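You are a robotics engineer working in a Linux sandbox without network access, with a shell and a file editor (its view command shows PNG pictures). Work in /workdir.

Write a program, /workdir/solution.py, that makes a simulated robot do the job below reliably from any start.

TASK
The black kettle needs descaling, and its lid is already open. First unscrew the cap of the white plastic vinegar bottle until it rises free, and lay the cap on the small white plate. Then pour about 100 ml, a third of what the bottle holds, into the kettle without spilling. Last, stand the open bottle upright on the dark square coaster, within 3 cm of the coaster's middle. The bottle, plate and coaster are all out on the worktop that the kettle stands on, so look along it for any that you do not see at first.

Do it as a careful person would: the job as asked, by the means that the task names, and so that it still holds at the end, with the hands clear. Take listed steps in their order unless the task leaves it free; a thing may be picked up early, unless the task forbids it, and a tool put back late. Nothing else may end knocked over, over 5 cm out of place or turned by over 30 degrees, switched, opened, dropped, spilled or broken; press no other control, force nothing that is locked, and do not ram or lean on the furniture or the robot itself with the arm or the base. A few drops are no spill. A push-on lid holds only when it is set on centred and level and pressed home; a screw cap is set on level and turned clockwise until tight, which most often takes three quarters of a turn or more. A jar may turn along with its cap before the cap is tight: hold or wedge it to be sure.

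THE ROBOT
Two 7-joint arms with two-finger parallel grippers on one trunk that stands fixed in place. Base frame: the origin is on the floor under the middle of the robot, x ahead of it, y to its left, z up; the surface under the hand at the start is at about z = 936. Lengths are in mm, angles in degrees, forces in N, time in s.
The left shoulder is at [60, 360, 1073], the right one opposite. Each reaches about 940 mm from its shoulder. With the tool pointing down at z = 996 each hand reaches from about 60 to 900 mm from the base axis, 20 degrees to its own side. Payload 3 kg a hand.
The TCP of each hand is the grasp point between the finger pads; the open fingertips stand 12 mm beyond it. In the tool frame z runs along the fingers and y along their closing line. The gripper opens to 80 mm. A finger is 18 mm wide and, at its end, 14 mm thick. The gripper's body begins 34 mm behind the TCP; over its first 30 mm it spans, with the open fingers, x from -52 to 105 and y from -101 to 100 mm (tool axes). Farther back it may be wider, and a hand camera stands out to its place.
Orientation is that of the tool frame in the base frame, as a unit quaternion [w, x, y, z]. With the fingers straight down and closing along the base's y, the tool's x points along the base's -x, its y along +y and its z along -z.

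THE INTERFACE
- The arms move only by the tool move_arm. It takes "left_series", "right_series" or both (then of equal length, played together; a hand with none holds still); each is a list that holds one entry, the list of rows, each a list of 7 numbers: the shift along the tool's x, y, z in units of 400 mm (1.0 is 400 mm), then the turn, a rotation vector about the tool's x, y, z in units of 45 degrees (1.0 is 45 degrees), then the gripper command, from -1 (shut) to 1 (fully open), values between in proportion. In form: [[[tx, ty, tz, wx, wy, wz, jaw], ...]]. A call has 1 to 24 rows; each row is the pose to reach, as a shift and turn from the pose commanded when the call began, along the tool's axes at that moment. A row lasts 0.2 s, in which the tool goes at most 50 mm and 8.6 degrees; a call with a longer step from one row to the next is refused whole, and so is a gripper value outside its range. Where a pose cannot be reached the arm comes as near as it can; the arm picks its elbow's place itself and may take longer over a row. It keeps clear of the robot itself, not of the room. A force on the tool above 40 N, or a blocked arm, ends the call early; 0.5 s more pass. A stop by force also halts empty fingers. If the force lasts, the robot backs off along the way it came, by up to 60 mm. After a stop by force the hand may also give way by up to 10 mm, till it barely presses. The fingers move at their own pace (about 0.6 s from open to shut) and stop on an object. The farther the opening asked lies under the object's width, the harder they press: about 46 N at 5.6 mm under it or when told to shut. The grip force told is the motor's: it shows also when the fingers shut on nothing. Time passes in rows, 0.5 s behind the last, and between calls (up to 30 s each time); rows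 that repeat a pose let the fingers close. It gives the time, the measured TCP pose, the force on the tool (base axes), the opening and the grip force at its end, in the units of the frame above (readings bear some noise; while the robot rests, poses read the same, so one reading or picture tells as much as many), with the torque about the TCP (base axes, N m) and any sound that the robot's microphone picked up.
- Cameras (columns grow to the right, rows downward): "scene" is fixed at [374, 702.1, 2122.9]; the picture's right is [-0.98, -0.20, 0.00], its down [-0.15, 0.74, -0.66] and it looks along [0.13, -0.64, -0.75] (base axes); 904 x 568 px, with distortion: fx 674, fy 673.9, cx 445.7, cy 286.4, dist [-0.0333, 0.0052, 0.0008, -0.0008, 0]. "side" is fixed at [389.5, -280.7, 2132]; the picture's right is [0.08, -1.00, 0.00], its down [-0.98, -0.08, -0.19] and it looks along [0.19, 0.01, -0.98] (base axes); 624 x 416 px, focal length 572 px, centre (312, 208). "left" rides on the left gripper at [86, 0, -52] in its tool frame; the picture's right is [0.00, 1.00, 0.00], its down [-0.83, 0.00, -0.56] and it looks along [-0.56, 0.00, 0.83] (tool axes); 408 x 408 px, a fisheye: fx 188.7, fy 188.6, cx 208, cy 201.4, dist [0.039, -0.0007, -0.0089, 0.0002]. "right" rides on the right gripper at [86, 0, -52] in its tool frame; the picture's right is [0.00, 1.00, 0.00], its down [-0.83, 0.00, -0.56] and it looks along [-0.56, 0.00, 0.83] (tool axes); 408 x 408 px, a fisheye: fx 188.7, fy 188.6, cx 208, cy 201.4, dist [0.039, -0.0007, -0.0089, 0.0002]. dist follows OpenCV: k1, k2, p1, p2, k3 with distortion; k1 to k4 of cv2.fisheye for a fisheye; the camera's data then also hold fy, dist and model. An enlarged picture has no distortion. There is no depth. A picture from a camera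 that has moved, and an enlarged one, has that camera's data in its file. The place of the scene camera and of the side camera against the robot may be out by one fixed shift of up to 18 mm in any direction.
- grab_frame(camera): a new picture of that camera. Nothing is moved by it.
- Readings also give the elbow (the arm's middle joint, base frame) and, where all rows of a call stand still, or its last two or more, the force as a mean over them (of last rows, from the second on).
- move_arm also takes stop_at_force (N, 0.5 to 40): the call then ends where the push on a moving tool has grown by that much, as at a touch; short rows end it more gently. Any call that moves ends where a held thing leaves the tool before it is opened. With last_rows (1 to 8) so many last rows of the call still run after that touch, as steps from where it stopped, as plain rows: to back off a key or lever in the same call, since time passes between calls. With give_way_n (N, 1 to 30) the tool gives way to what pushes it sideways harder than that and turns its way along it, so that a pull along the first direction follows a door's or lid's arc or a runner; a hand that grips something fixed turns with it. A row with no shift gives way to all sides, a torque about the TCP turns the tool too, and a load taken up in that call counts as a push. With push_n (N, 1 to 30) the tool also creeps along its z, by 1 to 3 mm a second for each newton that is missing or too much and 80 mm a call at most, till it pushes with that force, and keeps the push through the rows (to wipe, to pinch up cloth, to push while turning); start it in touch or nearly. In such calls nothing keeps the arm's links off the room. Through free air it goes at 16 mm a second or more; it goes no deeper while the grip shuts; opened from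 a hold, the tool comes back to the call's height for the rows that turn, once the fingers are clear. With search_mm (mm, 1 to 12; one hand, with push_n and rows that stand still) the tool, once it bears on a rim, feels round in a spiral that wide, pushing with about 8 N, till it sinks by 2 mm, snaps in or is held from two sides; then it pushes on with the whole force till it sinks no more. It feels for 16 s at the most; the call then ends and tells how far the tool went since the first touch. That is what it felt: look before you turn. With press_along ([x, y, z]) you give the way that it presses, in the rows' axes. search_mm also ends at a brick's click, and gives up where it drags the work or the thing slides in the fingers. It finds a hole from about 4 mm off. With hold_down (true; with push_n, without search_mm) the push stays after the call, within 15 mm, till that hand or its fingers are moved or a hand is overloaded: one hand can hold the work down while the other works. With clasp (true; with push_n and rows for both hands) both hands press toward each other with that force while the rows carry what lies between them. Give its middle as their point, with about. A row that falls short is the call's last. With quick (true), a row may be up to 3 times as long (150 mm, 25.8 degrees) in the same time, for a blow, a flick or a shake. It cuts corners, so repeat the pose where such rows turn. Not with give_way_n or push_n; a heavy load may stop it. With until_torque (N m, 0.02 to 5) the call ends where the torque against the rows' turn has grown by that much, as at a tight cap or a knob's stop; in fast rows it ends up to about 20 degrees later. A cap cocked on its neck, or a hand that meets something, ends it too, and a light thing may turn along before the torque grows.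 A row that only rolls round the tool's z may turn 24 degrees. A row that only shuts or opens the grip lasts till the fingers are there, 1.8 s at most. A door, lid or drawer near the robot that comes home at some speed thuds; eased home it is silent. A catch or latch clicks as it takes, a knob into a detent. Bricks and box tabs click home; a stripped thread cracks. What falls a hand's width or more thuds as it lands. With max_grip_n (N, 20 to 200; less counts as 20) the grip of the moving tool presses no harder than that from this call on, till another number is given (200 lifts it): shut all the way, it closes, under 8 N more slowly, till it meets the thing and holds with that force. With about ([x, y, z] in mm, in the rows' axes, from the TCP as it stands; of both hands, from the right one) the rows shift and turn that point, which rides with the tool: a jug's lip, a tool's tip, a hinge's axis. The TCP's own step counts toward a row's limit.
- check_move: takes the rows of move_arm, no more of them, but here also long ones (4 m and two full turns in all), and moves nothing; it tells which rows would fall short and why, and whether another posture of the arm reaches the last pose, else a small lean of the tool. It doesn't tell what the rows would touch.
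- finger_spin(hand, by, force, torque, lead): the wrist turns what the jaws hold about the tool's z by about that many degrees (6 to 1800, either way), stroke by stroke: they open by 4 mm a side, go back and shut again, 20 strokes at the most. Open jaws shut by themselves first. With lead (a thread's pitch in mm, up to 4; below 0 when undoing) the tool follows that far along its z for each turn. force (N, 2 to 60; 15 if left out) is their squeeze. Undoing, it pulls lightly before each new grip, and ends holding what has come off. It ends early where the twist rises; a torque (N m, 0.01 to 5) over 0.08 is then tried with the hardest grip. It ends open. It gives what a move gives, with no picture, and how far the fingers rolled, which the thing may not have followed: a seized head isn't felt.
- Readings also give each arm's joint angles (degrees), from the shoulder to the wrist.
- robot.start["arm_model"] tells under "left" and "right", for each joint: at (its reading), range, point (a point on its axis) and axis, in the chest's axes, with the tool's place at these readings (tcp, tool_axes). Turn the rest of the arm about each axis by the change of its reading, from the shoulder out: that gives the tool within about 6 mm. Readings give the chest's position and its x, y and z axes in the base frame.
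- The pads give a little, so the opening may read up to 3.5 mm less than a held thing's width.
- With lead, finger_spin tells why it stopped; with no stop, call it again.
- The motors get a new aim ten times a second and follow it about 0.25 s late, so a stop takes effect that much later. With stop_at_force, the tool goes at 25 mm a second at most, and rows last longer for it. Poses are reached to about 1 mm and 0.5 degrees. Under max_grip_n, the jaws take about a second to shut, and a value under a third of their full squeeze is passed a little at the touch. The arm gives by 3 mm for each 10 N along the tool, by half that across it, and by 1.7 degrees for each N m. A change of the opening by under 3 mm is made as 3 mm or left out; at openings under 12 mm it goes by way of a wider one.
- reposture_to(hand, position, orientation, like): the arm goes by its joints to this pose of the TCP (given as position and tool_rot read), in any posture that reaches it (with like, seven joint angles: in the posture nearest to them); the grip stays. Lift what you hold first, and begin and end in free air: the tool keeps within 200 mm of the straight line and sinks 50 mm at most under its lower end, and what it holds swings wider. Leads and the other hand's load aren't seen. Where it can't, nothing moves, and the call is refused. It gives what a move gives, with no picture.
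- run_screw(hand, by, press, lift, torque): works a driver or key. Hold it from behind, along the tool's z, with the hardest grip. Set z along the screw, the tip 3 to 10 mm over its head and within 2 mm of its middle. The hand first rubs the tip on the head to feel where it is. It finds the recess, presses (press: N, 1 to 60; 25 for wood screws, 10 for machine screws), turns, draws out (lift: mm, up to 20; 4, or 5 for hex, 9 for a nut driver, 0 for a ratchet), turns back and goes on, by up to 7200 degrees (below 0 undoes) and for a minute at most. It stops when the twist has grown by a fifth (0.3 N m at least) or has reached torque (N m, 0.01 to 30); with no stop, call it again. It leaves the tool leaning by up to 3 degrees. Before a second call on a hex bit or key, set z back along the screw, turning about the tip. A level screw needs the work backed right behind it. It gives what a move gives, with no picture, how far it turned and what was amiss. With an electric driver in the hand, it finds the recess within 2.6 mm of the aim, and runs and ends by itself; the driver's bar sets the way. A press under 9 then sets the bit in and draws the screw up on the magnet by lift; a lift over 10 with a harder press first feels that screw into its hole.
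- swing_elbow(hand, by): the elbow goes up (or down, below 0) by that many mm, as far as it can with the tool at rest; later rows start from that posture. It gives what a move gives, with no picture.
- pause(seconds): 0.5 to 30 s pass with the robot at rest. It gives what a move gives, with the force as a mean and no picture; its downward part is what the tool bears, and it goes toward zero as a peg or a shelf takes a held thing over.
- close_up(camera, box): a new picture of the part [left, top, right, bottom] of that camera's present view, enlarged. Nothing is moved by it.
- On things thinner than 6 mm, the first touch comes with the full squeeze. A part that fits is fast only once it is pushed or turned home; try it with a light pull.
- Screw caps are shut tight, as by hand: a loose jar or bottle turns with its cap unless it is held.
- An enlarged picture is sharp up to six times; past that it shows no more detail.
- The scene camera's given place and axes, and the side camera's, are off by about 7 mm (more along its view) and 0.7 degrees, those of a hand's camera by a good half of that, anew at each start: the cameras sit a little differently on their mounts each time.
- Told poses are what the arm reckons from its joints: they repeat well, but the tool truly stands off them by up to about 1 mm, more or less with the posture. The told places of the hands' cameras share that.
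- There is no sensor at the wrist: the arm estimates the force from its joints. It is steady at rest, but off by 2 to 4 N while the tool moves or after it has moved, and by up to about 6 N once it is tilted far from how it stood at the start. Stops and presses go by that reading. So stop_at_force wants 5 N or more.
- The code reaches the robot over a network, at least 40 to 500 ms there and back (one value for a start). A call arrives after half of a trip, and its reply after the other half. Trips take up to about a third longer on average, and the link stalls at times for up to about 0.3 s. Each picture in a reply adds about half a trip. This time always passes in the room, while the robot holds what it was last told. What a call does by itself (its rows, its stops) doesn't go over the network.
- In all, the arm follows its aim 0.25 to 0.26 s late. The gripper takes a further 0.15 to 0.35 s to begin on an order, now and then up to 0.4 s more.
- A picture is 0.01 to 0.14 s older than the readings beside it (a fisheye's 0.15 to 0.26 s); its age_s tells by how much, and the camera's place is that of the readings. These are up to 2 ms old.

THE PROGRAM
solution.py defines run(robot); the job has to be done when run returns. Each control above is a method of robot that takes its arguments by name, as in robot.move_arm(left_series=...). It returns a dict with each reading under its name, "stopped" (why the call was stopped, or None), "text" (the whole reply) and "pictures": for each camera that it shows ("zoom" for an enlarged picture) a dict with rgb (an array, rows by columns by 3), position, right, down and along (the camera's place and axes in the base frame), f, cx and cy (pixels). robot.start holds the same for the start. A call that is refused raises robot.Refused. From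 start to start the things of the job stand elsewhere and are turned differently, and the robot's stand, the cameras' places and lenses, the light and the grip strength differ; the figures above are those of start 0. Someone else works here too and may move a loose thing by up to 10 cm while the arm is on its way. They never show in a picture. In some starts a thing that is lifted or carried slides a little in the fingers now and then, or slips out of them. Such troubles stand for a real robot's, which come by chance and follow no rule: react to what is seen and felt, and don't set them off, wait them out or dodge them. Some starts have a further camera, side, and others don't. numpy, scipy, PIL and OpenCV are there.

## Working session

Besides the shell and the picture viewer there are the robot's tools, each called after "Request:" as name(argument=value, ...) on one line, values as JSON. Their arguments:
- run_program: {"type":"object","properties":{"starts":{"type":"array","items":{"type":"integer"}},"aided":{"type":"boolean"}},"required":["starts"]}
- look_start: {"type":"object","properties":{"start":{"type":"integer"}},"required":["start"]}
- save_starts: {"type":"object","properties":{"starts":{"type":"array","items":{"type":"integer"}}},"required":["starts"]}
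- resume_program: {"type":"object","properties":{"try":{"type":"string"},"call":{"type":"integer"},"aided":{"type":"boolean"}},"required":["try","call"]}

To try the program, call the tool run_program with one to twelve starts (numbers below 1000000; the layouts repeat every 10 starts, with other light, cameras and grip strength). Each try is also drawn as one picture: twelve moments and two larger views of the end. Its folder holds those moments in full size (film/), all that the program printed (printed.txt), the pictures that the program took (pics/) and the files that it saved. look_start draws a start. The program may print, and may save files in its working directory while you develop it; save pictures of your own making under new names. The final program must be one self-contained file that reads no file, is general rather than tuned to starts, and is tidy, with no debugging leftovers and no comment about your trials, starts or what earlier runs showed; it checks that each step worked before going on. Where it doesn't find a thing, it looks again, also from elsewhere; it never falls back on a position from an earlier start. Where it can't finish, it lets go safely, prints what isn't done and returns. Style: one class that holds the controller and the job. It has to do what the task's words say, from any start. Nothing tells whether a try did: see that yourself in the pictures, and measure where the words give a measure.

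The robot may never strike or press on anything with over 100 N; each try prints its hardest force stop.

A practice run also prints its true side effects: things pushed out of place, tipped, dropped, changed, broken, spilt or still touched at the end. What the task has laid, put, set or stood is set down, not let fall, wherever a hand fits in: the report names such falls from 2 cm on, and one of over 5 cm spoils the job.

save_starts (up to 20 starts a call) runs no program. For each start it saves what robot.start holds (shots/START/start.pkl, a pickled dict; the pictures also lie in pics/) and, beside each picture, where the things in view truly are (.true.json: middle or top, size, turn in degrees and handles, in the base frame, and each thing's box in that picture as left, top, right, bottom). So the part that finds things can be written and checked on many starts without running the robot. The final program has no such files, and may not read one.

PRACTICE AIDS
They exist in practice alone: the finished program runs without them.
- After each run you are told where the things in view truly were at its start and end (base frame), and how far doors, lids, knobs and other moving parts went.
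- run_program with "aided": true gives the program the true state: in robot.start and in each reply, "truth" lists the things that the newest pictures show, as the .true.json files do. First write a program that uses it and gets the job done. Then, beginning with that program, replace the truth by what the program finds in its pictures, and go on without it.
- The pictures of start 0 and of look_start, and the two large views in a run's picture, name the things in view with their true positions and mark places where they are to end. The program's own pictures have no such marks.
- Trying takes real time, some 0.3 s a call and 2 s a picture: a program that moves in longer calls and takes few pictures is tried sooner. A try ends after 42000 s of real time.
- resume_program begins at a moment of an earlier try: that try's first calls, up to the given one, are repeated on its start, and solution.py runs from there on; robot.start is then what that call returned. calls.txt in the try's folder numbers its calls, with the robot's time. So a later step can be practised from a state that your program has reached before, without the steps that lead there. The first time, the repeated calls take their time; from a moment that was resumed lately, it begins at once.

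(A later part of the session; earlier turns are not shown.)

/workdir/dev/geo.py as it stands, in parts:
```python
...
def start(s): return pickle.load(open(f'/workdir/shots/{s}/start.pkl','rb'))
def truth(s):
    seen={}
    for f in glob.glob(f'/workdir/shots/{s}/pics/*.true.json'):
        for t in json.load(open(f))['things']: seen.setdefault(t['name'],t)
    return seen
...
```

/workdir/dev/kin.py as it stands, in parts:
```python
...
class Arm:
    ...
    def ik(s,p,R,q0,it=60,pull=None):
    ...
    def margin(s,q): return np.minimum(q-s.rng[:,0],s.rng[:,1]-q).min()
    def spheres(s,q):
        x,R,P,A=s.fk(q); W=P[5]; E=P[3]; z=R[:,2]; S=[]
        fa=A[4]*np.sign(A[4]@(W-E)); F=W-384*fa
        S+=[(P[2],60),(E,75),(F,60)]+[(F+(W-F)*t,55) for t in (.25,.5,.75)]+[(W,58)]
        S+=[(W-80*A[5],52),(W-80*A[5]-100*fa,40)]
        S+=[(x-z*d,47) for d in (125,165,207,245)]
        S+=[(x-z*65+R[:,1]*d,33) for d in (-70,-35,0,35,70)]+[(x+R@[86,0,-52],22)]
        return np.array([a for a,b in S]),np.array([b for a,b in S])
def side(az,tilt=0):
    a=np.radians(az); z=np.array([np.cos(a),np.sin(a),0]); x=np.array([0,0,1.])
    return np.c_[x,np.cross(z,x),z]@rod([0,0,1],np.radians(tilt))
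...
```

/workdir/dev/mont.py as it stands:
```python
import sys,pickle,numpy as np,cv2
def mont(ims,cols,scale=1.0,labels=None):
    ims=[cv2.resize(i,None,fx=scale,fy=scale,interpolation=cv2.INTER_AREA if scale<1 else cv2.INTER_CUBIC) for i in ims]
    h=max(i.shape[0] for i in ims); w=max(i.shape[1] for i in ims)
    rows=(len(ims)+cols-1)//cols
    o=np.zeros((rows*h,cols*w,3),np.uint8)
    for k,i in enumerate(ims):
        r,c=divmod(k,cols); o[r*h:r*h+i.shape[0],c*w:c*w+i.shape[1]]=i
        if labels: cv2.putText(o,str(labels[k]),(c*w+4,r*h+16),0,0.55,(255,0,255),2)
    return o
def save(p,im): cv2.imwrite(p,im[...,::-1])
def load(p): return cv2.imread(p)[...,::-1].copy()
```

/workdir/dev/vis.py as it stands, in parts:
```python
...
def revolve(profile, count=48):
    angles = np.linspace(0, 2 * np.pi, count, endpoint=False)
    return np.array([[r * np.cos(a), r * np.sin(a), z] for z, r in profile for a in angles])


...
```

View /workdir/view/a.png

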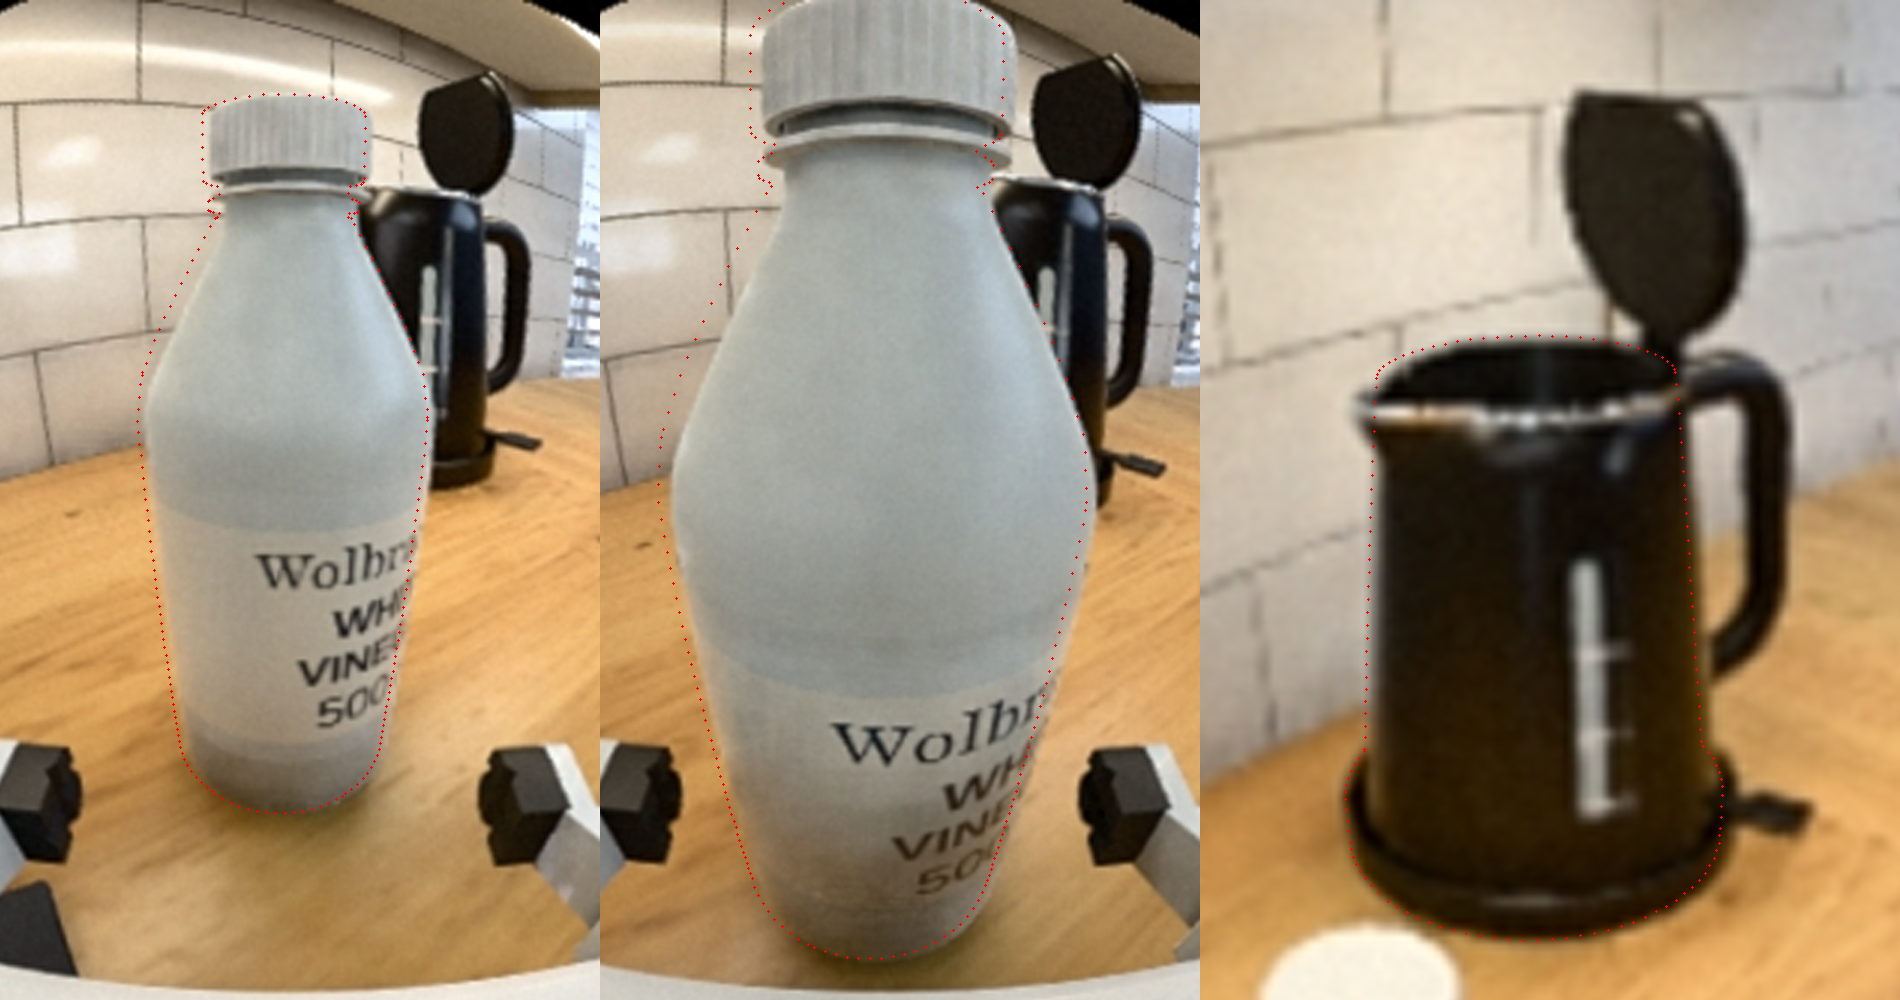

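```bash
cd /workdir; cat > /tmp/t.py <<'E'
import sys; sys.path.insert(0,'/workdir/dev')
from kin import *
from vis import revolve
np.set_printoptions(precision=0,suppress=True,linewidth=150)
prof=np.array([(0,31),(6,36),(120,36),(127,35),(134,32),(168,14.5),(171,17.5),(173,17.5),(174,15),(188,15)])
zz=np.arange(0,189,2.); Bp=revolve(list(zip(zz,np.interp(zz,*prof.T))),24)
H=72;D=5
bt=np.c_[Bp[:,2]-H,Bp[:,0],Bp[:,1]+D]
def box(x,y,z): return np.array(np.meshgrid(*[np.linspace(a,b,8) for a,b in (x,y,z)])).reshape(3,-1).T
hand=np.vstack([box((-32,32),(-104,104),(-100,-34)),box((68,105),(-16,16),(-70,-34)),box((-10,10),(-62,62),(-34,12))])
def kd(P):
    r=np.hypot(P[:,0],P[:,1]); z=P[:,2]; a=np.degrees(np.arctan2(P[:,1],P[:,0]))
    kr=58+(-z).clip(0,196)*20/196+22*np.clip(1-abs(a-75)/25,0,1)*np.clip(1+z/35,0,1)
    inner=np.where(r<50,np.hypot(50-r,np.maximum(z,0)),0)
    return np.where(r<50,inner,np.hypot(np.maximum(r-kr,0),np.maximum(z,0)))
def ld(P):
    u=np.array([np.cos(np.radians(-105)),np.sin(np.radians(-105)),0]); v=np.array([-u[1],u[0],0])
    c=u*52+[0,0,58]; q=P-c; w=np.array([0,0,1.])*.99-u*.14; n=np.cross(v,w)
    return np.hypot(np.maximum(abs(q@n)-6,0),np.maximum(np.hypot(q@v,q@w)-57,0))
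az=-100
def at(t,back,hi,sd=8):
    R=side(az,-t); n=side(az,-90)[:,0]; d=R[:,2]
    lip=-n*back-d*sd+[0,0,hi]; return lip-R[:,0]*(188-H)-d*D,R
path=np.array([(0,215,150),(30,125,132),(50,62,100),(62,25,75),(70,10,63),(80,8,52),(92,8,44)])
for t in list(range(0,60,10))+list(range(56,96,4)):
    b,h=[np.interp(t,path[:,0],path[:,i]) for i in (1,2)]
    p,R=at(t,b,h); print(t,'tcp',p,'bottle-kettle %.0f lid %.0f | hand-kettle %.0f lid %.0f'%(kd(bt@R.T+p).min(),ld(bt@R.T+p).min(),kd(hand@R.T+p).min(),ld(hand@R.T+p).min()))
# retained volume
g=np.array(np.meshgrid(np.arange(-36,36.1,1),np.arange(-36,36.1,1),np.arange(2,188,1.))).reshape(3,-1).T
rin=np.interp(g[:,2],[0,6,120,127,134,168,188],[30,35,35,34,31,13.5,13.5]); g=g[np.hypot(g[:,0],g[:,1])<rin]
print('cap',len(g)/1000,[(t,round(((g[:,2]-188)*np.cos(np.radians(t))+(g[:,0]+13.5)*np.sin(np.radians(t))<0).sum()/1000)) for t in (60,66,70,74,76,78,80,82,84,86,88,90,92,94)])
A=Arm('right'); pull=np.array([10,10,0,110,-100,70,-70.])
for dist in (380,420,500,600,750,850,900,930):
    o=[]
    for off in (20,30,40,50,60,70):
        q,e=A.ik(np.array([60+dist*.94,-360+dist*.342,1010]),side(20-off),pull,100,pull); S,r=A.spheres(q)
        o.append('%d:%s m%2.0f j4 %3.0f'%(off,'ok' if e<1e-3 else 'NO',A.margin(q),q[3]))
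    print(dist,' | '.join(o))
E
python3 /tmp/t.py
```

```text
0 tcp [-209.   50.   34.] bottle-kettle 118 lid 126 | hand-kettle 63 lid 101
10 tcp [-200.   48.   30.] bottle-kettle 114 lid 110 | hand-kettle 56 lid 95
20 tcp [-189.   47.   29.] bottle-kettle 103 lid 93 | hand-kettle 45 lid 90
30 tcp [-178.   45.   32.] bottle-kettle 88 lid 75 | hand-kettle 33 lid 85
40 tcp [-163.   42.   27.] bottle-kettle 66 lid 53 | hand-kettle 23 lid 83
50 tcp [-146.   39.   25.] bottle-kettle 44 lid 33 | hand-kettle 14 lid 81
56 tcp [-135.   37.   23.] bottle-kettle 29 lid 27 | hand-kettle 10 lid 80
60 tcp [-127.   36.   21.] bottle-kettle 20 lid 23 | hand-kettle 7 lid 77
64 tcp [-121.   35.   21.] bottle-kettle 13 lid 20 | hand-kettle 6 lid 74
68 tcp [-117.   34.   23.] bottle-kettle 9 lid 18 | hand-kettle 6 lid 71
72 tcp [-116.   34.   25.] bottle-kettle 8 lid 18 | hand-kettle 10 lid 69
76 tcp [-117.   34.   28.] bottle-kettle 8 lid 18 | hand-kettle 16 lid 69
80 tcp [-118.   34.   32.] bottle-kettle 8 lid 18 | hand-kettle 22 lid 69
84 tcp [-119.   34.   37.] bottle-kettle 11 lid 18 | hand-kettle 29 lid 69
88 tcp [-120.   34.   43.] bottle-kettle 13 lid 18 | hand-kettle 30 lid 68
92 tcp [-120.   34.   48.] bottle-kettle 15 lid 17 | hand-kettle 28 lid 67
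cap 569.754 [(60, 538), (66, 512), (70, 485), (74, 443), (76, 413), (78, 378), (80, 339), (82, 299), (84, 258), (86, 218), (88, 178), (90, 139), (92, 103), (94, 70)]
380 20:NO m 0 j4 174 | 30:NO m 0 j4 174 | 40:ok m 3 j4 171 | 50:ok m 8 j4 166 | 60:ok m14 j4 160 | 70:ok m20 j4 154
420 20:ok m 2 j4 172 | 30:ok m 5 j4 169 | 40:ok m 9 j4 165 | 50:ok m14 j4 160 | 60:ok m20 j4 154 | 70:ok m26 j4 148
500 20:ok m16 j4 158 | 30:ok m18 j4 156 | 40:ok m22 j4 152 | 50:ok m27 j4 147 | 60:ok m32 j4 142 | 70:ok m39 j4 135
600 20:ok m15 j4 140 | 30:ok m29 j4 138 | 40:ok m39 j4 135 | 50:ok m44 j4 130 | 60:ok m50 j4 124 | 70:ok m57 j4 117
750 20:ok m14 j4 109 | 30:ok m28 j4 107 | 40:ok m40 j4 104 | 50:ok m50 j4  99 | 60:ok m59 j4  92 | 70:ok m53 j4  82
850 20:ok m17 j4  81 | 30:ok m31 j4  80 | 40:ok m43 j4  76 | 50:ok m46 j4  69 | 60:ok m38 j4  57 | 70:NO m17 j4  23
900 20:ok m22 j4  62 | 30:ok m36 j4  60 | 40:ok m37 j4  54 | 50:ok m29 j4  41 | 60:NO m 6 j4  12 | 70:NO m 5 j4  11
930 20:ok m30 j4  42 | 30:ok m29 j4  40 | 40:NO m 6 j4  12 | 50:NO m 6 j4  12 | 60:NO m 5 j4  11 | 70:NO m 0 j4  10
```

```bash
cd /workdir; ls; ls dev runs
```

```text
dev
pics
runs
shots
solution.py
start0
view
dev:
base.py
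e1.py
e2.py
e3.py
e4.py
e5.py
fl.py
geo.py
kin.py
mont.py
pm.py
vis.py
vt.py

runs:
002_start6
003_start6
004_start6
005_start6
006_start6
007_start6
```

```bash
cd /workdir; cat dev/base.py; echo ------; cat dev/vis.py; echo ------; cat dev/vt.py; echo -----; cat dev/geo.py
```

```text
import numpy as np, cv2
from scipy.spatial.transform import Rotation as Rot
np.set_printoptions(precision=2,suppress=True,linewidth=160)
UP=np.array([0,0,1.])
def turn(axis,deg): return Rot.from_rotvec(np.radians(deg)*np.asarray(axis,float)).as_matrix()
def level(az,tilt=0):
    a=np.radians(az); z=np.array([np.cos(a),np.sin(a),0])
    return np.c_[UP,np.cross(z,UP),z]@turn(UP,-tilt)
def downward(yaw=0): return turn(UP,yaw)@np.diag([-1.,1,-1])
class Job:
    def __init__(s,robot):
        s.robot=robot; s.now=robot.start; s.jaw={'left':1.,'right':1.}
        s.T={t['name']:t for t in robot.start.get('truth',[])}
    def call(s,name,**k):
        r=getattr(s.robot,name)(**k)
        if 'right_position' in r: s.now=r
        for t in r.get('truth',[]): s.T[t['name']]=t
        if r.get('stopped'): print('  STOP',name,r['stopped'])
        for key in r:
            if 'short' in key: print('  ',key,r[key])
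        return r
    def pose(s,h):
        w,x,y,z=s.now[h+'_tool_rot']; return np.array(s.now[h+'_position']),Rot.from_quat([x,y,z,w]).as_matrix()
    def show(s,tag,h='right'):
        n=s.now; print(tag,'t',n['clock'],n[h+'_position'],'F',n[h+'_ft_force'],n.get(h+'_mean force'),'T',n[h+'_wrist_torque'],'w',n[h+'_gripper_width'],n[h+'_gripper_force'],'q',n[h+'_joint angles'])
    def follow(s,h,poses,**k):
        for i in range(0,len(poses),24):
            p0,R0=s.pose(h)
            rows=[[*(R0.T@(p-p0)/400),*(np.degrees(Rot.from_matrix(R0.T@R).as_rotvec())/45),s.jaw[h]] for p,R in poses[i:i+24]]
            r=s.call('move_arm',**{h+'_series':[[[float(v) for v in row] for row in rows]]},**k)
            if r['stopped']: return r
        return r
    def move(s,h,p=None,R=None,step=35,dstep=7,**k):
        p0,R0=s.pose(h); p=p0 if p is None else np.array(p,float); R=R0 if R is None else R
        rv=Rot.from_matrix(R0.T@R).as_rotvec()
        n=int(np.ceil(max(np.linalg.norm(p-p0)/step,np.degrees(np.linalg.norm(rv))/dstep,1)))
        w=np.minimum(1,np.minimum(np.arange(1,n+3),np.arange(n+2,0,-1))/2.0) if n>1 else np.ones(1)
        u=np.cumsum(w)/w.sum()
        return s.follow(h,[(p0+(p-p0)*t,R0@Rot.from_rotvec(rv*t).as_matrix()) for t in u],**k)
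    def grip(s,h,jaw,**k):
        s.jaw[h]=jaw
        return s.call('move_arm',**{h+'_series':[[[0,0,0,0,0,0,jaw]]*2]},**k)
    def repost(s,h,p,R,like):
        x,y,z,w=Rot.from_matrix(R).as_quat()
        return s.call('reposture_to',hand=h,position=[float(v) for v in p],orientation=[w,x,y,z],like=[float(v) for v in like])
    def weigh(s,tag,sec=1.5):
        s.call('pause',seconds=sec); s.show(tag)
    def zoom(s,cam,P,half):
        c=s.robot.start['pictures'][cam]
        d=np.array(P)-c['position']; z=d@c['along']
        u=c['cx']+c['f']*(d@c['right'])/z; v=c['cy']+c['f']*(d@c['down'])/z; h=c['f']*half/z
        H,W=c['rgb'].shape[:2]
        return s.call('close_up',camera=cam,box=[int(max(0,u-h)),int(max(0,v-h)),int(min(W,u+h)),int(min(H,v+h))])
------
import cv2
import numpy as np
from scipy.spatial.transform import Rotation

UP = np.array([0.0, 0.0, 1.0])
TABLE_Z = 936.0
PAD = np.array([[9, 40.0, 8.7], [9, 48.9, 8.7], [9, 48.9, -5.7], [-9, 48.7, -5.6], [-9, 41.0, -5.4]])


def turn(axis, degrees):
    return Rotation.from_rotvec(np.radians(degrees) * np.asarray(axis, float)).as_matrix()


def project(view, points):
    local = (np.asarray(points, float) - view["eye"]) @ view["axes"]
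    off_axis = np.hypot(local[..., 0], local[..., 1]) + 1e-9
    angle = np.minimum(np.arctan2(off_axis, local[..., 2]), 1.5)
    radius = angle * np.polyval([*view["dist"][::-1], 1.0], angle ** 2)
    return local[..., :2] * (radius / off_axis)[..., None] * view["focal"] + view["centre"]


def sample(layer, pixels):
    flat = pixels.reshape(-1, 2)
    from scipy.ndimage import map_coordinates
    return map_coordinates(layer, [flat[:, 1], flat[:, 0]], order=1, cval=np.nan).reshape(pixels.shape[:-1])


def revolve(profile, count=48):
    angles = np.linspace(0, 2 * np.pi, count, endpoint=False)
    return np.array([[r * np.cos(a), r * np.sin(a), z] for z, r in profile for a in angles])


def trace(corners, spacing):
    """Evenly spaced points and their tangents along a polyline."""
    legs = np.diff(corners, axis=0)
    lengths = np.linalg.norm(legs, axis=1) + 1e-9
    ends = np.cumsum(lengths)
    along = np.arange(spacing / 2, ends[-1], spacing)
    leg = np.searchsorted(ends, along)
    tangents = legs[leg] / lengths[leg, None]
    return corners[leg + 1] - tangents * (ends[leg] - along)[:, None], tangents


def silhouette(parts, eye, spacing):
    """Outline of a union of convex point sets as seen from eye, running clockwise in the picture."""
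    ahead = np.vstack(parts).mean(0) - eye
    facing = Rotation.align_vectors([ahead], [UP])[0].as_matrix()

    def flatten(points):
        local = (points - eye) @ facing
        return (1000 * local[:, :2] / np.maximum(local[:, 2:], 1.0)).astype(np.float32)

    hulls = [part[cv2.convexHull(flatten(part), returnPoints=False)[:, 0]] for part in parts]
    polygons = [flatten(hull) for hull in hulls]
    outline = []
    for hull, own in zip(hulls, polygons):
        points, tangents = trace(np.vstack([hull, hull[:1]]), spacing)
        free = [all(other is own or cv2.pointPolygonTest(other, (float(u), float(v)), False) < 0 for other in polygons)
                for u, v in flatten(points)]
        outline.append(np.hstack([points, tangents])[free])
    return np.split(np.vstack(outline), 2, axis=1)


def find_edges(view, layer, points, tangents, reach):
    """For outline points, the nearby pixels where the layer falls from inside to outside."""
    pixels = project(view, points)
    along = project(view, points + 0.1 * tangents) - pixels
    normals = along[:, ::-1] * [1, -1] / (np.linalg.norm(along, axis=1, keepdims=True) + 1e-12)
    steps = np.arange(-reach - 2, reach + 2.01, 0.5)
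    values = sample(view[layer], pixels[:, None] + steps[:, None] * normals[:, None])
    window = np.lib.stride_tricks.sliding_window_view(values, 9, axis=1)
    fall = np.nan_to_num(window @ (np.array([1, 1, 1, 0.6, 0, -0.6, -1, -1, -1]) / 3.6))
    offsets = steps[4:-4]
    best = 1 + np.argmax((fall * (1 - 0.4 * (offsets / reach) ** 2))[:, 1:-1], axis=1)
    before, peak, after = (fall[np.arange(len(best)), best + k] for k in (-1, 0, 1))
    offset = offsets[best] + 0.25 * np.clip((before - after) / np.minimum(before - 2 * peak + after, -1e-6), -2, 2)
    strength = np.clip((peak - 0.04) / 0.08, 0, 1) * (peak >= np.maximum(before, after))
    return pixels + offset[:, None] * normals, normals, strength
------
import sys; sys.path.insert(0,'/workdir/dev')
from vis import *
import geo
from mont import mont,save,load
from scipy.optimize import least_squares
np.set_printoptions(precision=2,suppress=True,linewidth=160)
def mkview(p):
    rgb=p['rgb'].astype(np.float32)
    r,g,b=rgb.transpose(2,0,1)
    wood=np.median(rgb[(r-b>0.25*(r+b))&(r>80)],axis=0)
    return dict(rgb=p['rgb'],eye=np.array(p['position'],float),axes=np.array([p['right'],p['down'],p['along']]).T,focal=np.array([p['f'],p['fy']]),centre=np.array([p['cx'],p['cy']]),dist=list(p['dist']),
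      pale=(b-r*wood[2]/wood[0])/wood[0],dark=1-r/wood[0],wood=wood)
def calib(v):
    # tool frame from the nominal camera
    Ct=np.array([[0,1,0],[-.8277,0,-.5612],[-.5612,0,.8277]]).T
    v0=dict(v,eye=np.array([86,0,-52.]),axes=Ct)
    o=[trace(PAD,1.0),trace((PAD*[1,-1,1])[::-1],1.0)]
    P=np.vstack([a for a,b in o]);T=np.vstack([b for a,b in o])
    mv=lambda x: dict(v0,eye=v0['eye']+x[:3],axes=Ct@turn(UP,x[3]))
    x=np.zeros(4)
    for reach in (14,8,4,2,2):
        e,n,w=find_edges(mv(x),'dark',P,T,reach)
        r=least_squares(lambda x:w*((project(mv(x),P)-e)*n).sum(1),x,loss='cauchy',f_scale=reach/4); x=r.x
    R=v['axes']@Ct.T
    return x,np.mean(w*(abs(r.fun)<1)),dict(v,eye=v['eye']+R@x[:3],axes=v['axes']@turn(UP,x[3]))
def draw(v,P,s=2,im=None,col=(255,0,0)):
    if im is None: im=cv2.resize(v['rgb'],None,fx=s,fy=s,interpolation=cv2.INTER_CUBIC)
    for u in project(v,P) if P.shape[1]==3 else P: cv2.circle(im,tuple(int(round(a)) for a in (u+.5)*s-.5),1,col,-1)
    return im
if __name__=='__main__':
    X=[]
    for s in range(20):
        d=geo.start(s); o=[calib(mkview(d['pictures'][h]))[:2] for h in ('left','right')]; print(s,*o); X+=[a for a,b in o]
    print(np.mean(X,0),np.std(X,0))
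    for f in ('000_right','004_right','007_right','010_right','000_left','027_left','030_left'): print(f,calib(mkview(geo.pic(f'/workdir/runs/003_start6/pics/{f}.png')))[:2])
-----
import numpy as np, cv2, json, pickle, glob
from mont import *
def project(c,P):
    P=np.asarray(P,float); d=P-np.asarray(c['position'])
    x=d@np.asarray(c['right']); y=d@np.asarray(c['down']); z=d@np.asarray(c['along'])
    m=c.get('model'); fy=c.get('fy',c['f'])
    if m=='fisheye':
        r=np.hypot(x,y)+1e-9; t=np.arctan2(r,z); k=c['dist']; t2=t*t
        s=t*(1+t2*(k[0]+t2*(k[1]+t2*(k[2]+t2*k[3]))))/r
        a,b=x*s,y*s
    else:
        z=np.maximum(z,1e-3); a,b=x/z,y/z
        if m:
            k1,k2,p1,p2,k3=c['dist']; r2=a*a+b*b; g=1+r2*(k1+r2*(k2+r2*k3))
            a,b=a*g+2*p1*a*b+p2*(r2+2*a*a), b*g+p1*(r2+2*b*b)+2*p2*a*b
    return np.stack([c['f']*a+c['cx'],fy*b+c['cy']],-1)
def ray(c,uv):
    uv=np.asarray(uv,float); a=(uv[...,0]-c['cx'])/c['f']; b=(uv[...,1]-c['cy'])/c.get('fy',c['f'])
    m=c.get('model')
    if m=='fisheye':
        r=np.hypot(a,b)+1e-9; t=r.copy(); k=c['dist']
        for _ in range(12):
            t2=t*t; t=r/(1+t2*(k[0]+t2*(k[1]+t2*(k[2]+t2*k[3]))))
        d=np.stack([a/r*np.sin(t),b/r*np.sin(t),np.cos(t)],-1)
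    else:
        x,y=a,b
        if m:
            k1,k2,p1,p2,k3=c['dist']
            for _ in range(10):
                r2=x*x+y*y; g=1+r2*(k1+r2*(k2+r2*k3))
                x,y=(a-2*p1*x*y-p2*(r2+2*x*x))/g,(b-p1*(r2+2*y*y)-2*p2*x*y)/g
        d=np.stack([x,y,np.ones_like(x)],-1); d/=np.linalg.norm(d,axis=-1,keepdims=True)
    return d@np.array([c['right'],c['down'],c['along']])
def tri(cs,uvs):
    A=np.zeros((3,3)); b=np.zeros(3)
    for c,uv in zip(cs,uvs):
        d=ray(c,uv); M=np.eye(3)-np.outer(d,d); A+=M; b+=M@np.asarray(c['position'])
    return np.linalg.solve(A,b)
def ortho(c,z,x0=250,x1=1100,y0=-900,y1=500,res=2):
    X,Y=np.meshgrid(np.arange(x1,x0,-res),np.arange(y1,y0,-res),indexing='ij')
    uv=project(c,np.stack([X,Y,np.full(X.shape,z)],-1)).astype(np.float32)
    return cv2.remap(c['rgb'],uv[...,0],uv[...,1],cv2.INTER_LINEAR)
def start(s): return pickle.load(open(f'/workdir/shots/{s}/start.pkl','rb'))
def truth(s):
    seen={}
    for f in glob.glob(f'/workdir/shots/{s}/pics/*.true.json'):
        for t in json.load(open(f))['things']: seen.setdefault(t['name'],t)
    return seen
def pic(path):
    c=json.load(open(path[:-4]+'.json')); c['rgb']=load(path); return c
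```

```bash
cd /workdir; cat dev/mont.py dev/pm.py dev/e5.py dev/kin.py; nproc; python3 -c "
import sys; sys.path.insert(0,'dev')
import geo,json
print(json.dumps(geo.truth(0),indent=0)[:3000])
for s in range(10):
    t=geo.truth(s); print(s,{k:(v.get('middle'),v.get('turn')) for k,v in t.items()})
"
```

```text
import sys,pickle,numpy as np,cv2
def mont(ims,cols,scale=1.0,labels=None):
    ims=[cv2.resize(i,None,fx=scale,fy=scale,interpolation=cv2.INTER_AREA if scale<1 else cv2.INTER_CUBIC) for i in ims]
    h=max(i.shape[0] for i in ims); w=max(i.shape[1] for i in ims)
    rows=(len(ims)+cols-1)//cols
    o=np.zeros((rows*h,cols*w,3),np.uint8)
    for k,i in enumerate(ims):
        r,c=divmod(k,cols); o[r*h:r*h+i.shape[0],c*w:c*w+i.shape[1]]=i
        if labels: cv2.putText(o,str(labels[k]),(c*w+4,r*h+16),0,0.55,(255,0,255),2)
    return o
def save(p,im): cv2.imwrite(p,im[...,::-1])
def load(p): return cv2.imread(p)[...,::-1].copy()
import sys,glob; sys.path.insert(0,'/workdir/dev')
from geo import *
run=sorted(glob.glob(f'/workdir/runs/{int(sys.argv[1]):03d}_*'))[0]
h=int(sys.argv[2]); cols=int(sys.argv[3]); sel=sys.argv[4:]
fs=[f for f in sorted(glob.glob(run+'/pics/*.png')) if not f.split('/')[-1].startswith('000')]
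if sel: fs=[f for f in fs if any((f.split('/')[-1].startswith('%03d'%int(s)) if s.isdigit() else s in f.split('/')[-1]) for s in sel)]
ims=[load(f) for f in fs]; ims=[cv2.resize(i,None,fx=h/max(i.shape[:2]),fy=h/max(i.shape[:2]),interpolation=cv2.INTER_AREA if h<max(i.shape[:2]) else cv2.INTER_CUBIC) for i in ims]
save('/workdir/view/a.png',mont(ims,cols,1,[f.split('/')[-1][:-4] for f in fs]))
def run(robot):
    j=Job(robot); j.jaw={'left':1,'right':-1}
    p,R=j.pose('right'); G=p-UP*19.9
    def rd(): 
        r=j.call('pause',seconds=1.0); return np.array(r['right_mean force']+r['right_wrist_torque'])
    for k in range(6):
        j.move('right',G+UP*(2.5 if k%2 else 1.5),R,step=8)
        a0=rd(); a=rd(); z0=j.now['right_position'][2]
        j.grip('right',1 if k<3 else 0.88); b0=np.array(j.now['right_mean force']); b=rd(); z1=j.now['right_position'][2]
        print(k,'z',z0,z1,'drift',(a-a0)[:3],'diff',b-a,b0-a[:3],j.now['right_gripper_width'],j.now['clock'])
        j.move('right',G,R); j.grip('right',-1); j.move('right',G+UP*6,R)
import numpy as np
from scipy.spatial.transform import Rotation as Rot
from geo import start
M=start(0)['arm_model']; CH=np.array([0,0,1073.])
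def rod(a,t):
    K=np.array([[0,-a[2],a[1]],[a[2],0,-a[0]],[-a[1],a[0],0]]); return np.eye(3)+np.sin(t)*K+(1-np.cos(t))*K@K
class Arm:
    def __init__(s,h):
        m=M[h]; s.h=h; s.at=np.array(m['at']); s.rng=np.array(m['range']); s.p=np.array(m['point'])+CH
        s.a=np.array(m['axis']); s.a/=np.linalg.norm(s.a,axis=1)[:,None]; s.tcp=np.array(m['tcp'])+CH; s.R=Rot.from_matrix(np.array(m['tool_axes']).T).as_matrix()
    def fk(s,q):
        R=np.eye(3); t=np.zeros(3); P=[];A=[]
        for i in range(7):
            P.append(R@s.p[i]+t); A.append(R@s.a[i])
            r=rod(s.a[i],np.radians(q[i]-s.at[i])); t=t+R@(s.p[i]-r@s.p[i]); R=R@r
        return R@s.tcp+t,R@s.R,np.array(P),np.array(A)
    def ik(s,p,R,q0,it=60,pull=None):
        q=np.array(q0,float)
        for k in range(it):
            x,r,P,A=s.fk(q)
            e=np.r_[(p-x)/300,Rot.from_matrix(R@r.T).as_rotvec()]
            J=np.vstack([np.cross(A,x-P).T/300,A.T])
            Ji=J.T@np.linalg.inv(J@J.T+1e-4*np.eye(6))
            d=Ji@e
            if pull is not None and k<it-10: d+=(np.eye(7)-Ji@J)@np.radians(pull-q)*0.3
            n=np.abs(d).max(); 
            if n>0.3: d*=0.3/n
            q=np.clip(q+np.degrees(d),s.rng[:,0],s.rng[:,1])
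            if np.abs(e).max()<1e-4 and (pull is None or n<1e-3): break
        return q,np.abs(e).max()
    def margin(s,q): return np.minimum(q-s.rng[:,0],s.rng[:,1]-q).min()
    def spheres(s,q):
        x,R,P,A=s.fk(q); W=P[5]; E=P[3]; z=R[:,2]; S=[]
        fa=A[4]*np.sign(A[4]@(W-E)); F=W-384*fa
        S+=[(P[2],60),(E,75),(F,60)]+[(F+(W-F)*t,55) for t in (.25,.5,.75)]+[(W,58)]
        S+=[(W-80*A[5],52),(W-80*A[5]-100*fa,40)]
        S+=[(x-z*d,47) for d in (125,165,207,245)]
        S+=[(x-z*65+R[:,1]*d,33) for d in (-70,-35,0,35,70)]+[(x+R@[86,0,-52],22)]
        return np.array([a for a,b in S]),np.array([b for a,b in S])
def side(az,tilt=0):
    a=np.radians(az); z=np.array([np.cos(a),np.sin(a),0]); x=np.array([0,0,1.])
    return np.c_[x,np.cross(z,x),z]@rod([0,0,1],np.radians(tilt))
def down(yaw=0): return rod([0,0,1],np.radians(yaw))@np.diag([-1.,1,-1])
def family(arm,p,R,n=150,seed=0):
    rs=np.random.RandomState(seed); out=[]
    for i in range(n):
        q,e=arm.ik(np.array(p,float),R,rs.uniform(arm.rng[:,0],arm.rng[:,1]))
        if e<1e-3: out.append(q)
    return out
2
{
"white vinegar bottle": {
"name": "white vinegar bottle",
"centre": [
597.0,
-189.0,
1030.0
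],
"size": [
72.0,
72.0,
188.0
],
"yaw": -43.0,
"tilt": 0,
"foot_top_z": [
936.0,
1124.0
],
"box": [
255,
182,
294,
228
]
},
"used plate": {
"name": "used plate",
"centre": [
537.0,
141.0,
944.0
],
"size": [
170.0,
162.0,
17.0
],
"yaw": -120.0,
"tilt": 0,
"foot_top_z": [
936.0,
953.0
],
"box": [
75,
187,
157,
268
]
},
"electric kettle": {
"name": "electric kettle",
"centre": [
837.0,
-520.0,
1050.0
],
"size": [
219.0,
156.0,
196.0
],
"yaw": -105.0,
"tilt": 0,
"foot_top_z": [
952.0,
1148.0
],
"handles": [
[
813.0,
-611.0,
1065.0
]
],
"box": [
390,
94,
509,
142
]
},
"slate coaster": {
"name": "slate coaster",
"centre": [
656.0,
-63.0,
939.0
],
"size": [
96.0,
96.0,
6.0
],
"yaw": -77.0,
"tilt": 0,
"foot_top_z": [
936.0,
942.0
],
"box": [
196,
155,
246,
205
]
},
"kettle lid": {
"name": "kettle lid",
"centre": [
832.0,
-542.0,
1208.0
],
"handles": [
[
826.0,
-562.0,
1228.0
]
],
"moves": "turns",
"axis": [
0.97,
-0.26,
0.0
],
"pivot": [
829.0,
-549.0,
1151.0
],
"now": 82.0,
"shut_open": [
0.0,
82.0
]
},
"lid": {
"name": "lid",
"centre": [
597.0,
-189.0,
1119.0
],
"size": [
36.0,
36.0,
16.0
],
"yaw": -43.0,
"tilt": 0,
"foot_top_z": [
1111.0,
1127.0
],
"box": [
261,
182,
281,
204
]
}
}
0 {'white vinegar bottle': (None, None), 'used plate': (None, None), 'electric kettle': (None, None), 'slate coaster': (None, None), 'kettle lid': (None, None), 'lid': (None, None)}
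1 {'white vinegar bottle': (None, None), 'used plate': (None, None), 'electric kettle': (None, None), 'slate coaster': (None, None)}
2 {'white vinegar bottle': (None, None), 'used plate': (None, None), 'electric kettle': (None, None), 'slate coaster': (None, None), 'lid': (None, None)}
3 {'white vinegar bottle': (None, None), 'used plate': (None, None), 'electric kettle': (None, None), 'slate coaster': (None, None), 'lid': (None, None)}
4 {'white vinegar bottle': (None, None), 'used plate': (None, None), 'electric kettle': (None, None), 'slate coaster': (None, None), 'lid': (None, None)}
5 {'white vinegar bottle': (None, None), 'used plate': (None, None), 'electric kettle': (None, None), 'slate coaster': (None, None)}
6 {'white vinegar bottle': (None, None), 'used plate': (None, None), 'electric kettle': (None, None), 'slate coaster': (None, None), 'lid': (None, None)}
7 {'white vinegar bottle': (None, None), 'used plate': (None, None), 'electric kettle': (None, None), 'slate coaster': (None, None), 'lid': (None, None)}
8 {'white vinegar bottle': (None, None), 'used plate': (None, None), 'electric kettle': (None, None), 'slate coaster': (None, None)}
9 {'white vinegar bottle': (None, None), 'used plate': (None, None), 'electric kettle': (None, None), 'slate coaster': (None, None)}
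```

```bash
cd /workdir; python3 -c "
import sys; sys.path.insert(0,'dev')
import geo
from mont import *
ims=[geo.start(s)['pictures'][h]['rgb'] for s in (0,1,2,3,4,5) for h in ('left','right')]
import numpy as np
save('view/a.png',np.vstack([np.hstack(ims[i:i+4]) for i in (0,4,8)])) if False else None
from PIL import Image
Image.fromarray(np.vstack([np.hstack(ims[i:i+4]) for i in (0,4,8)])).save('view/a.png')
"
```

```text
(no output)
```

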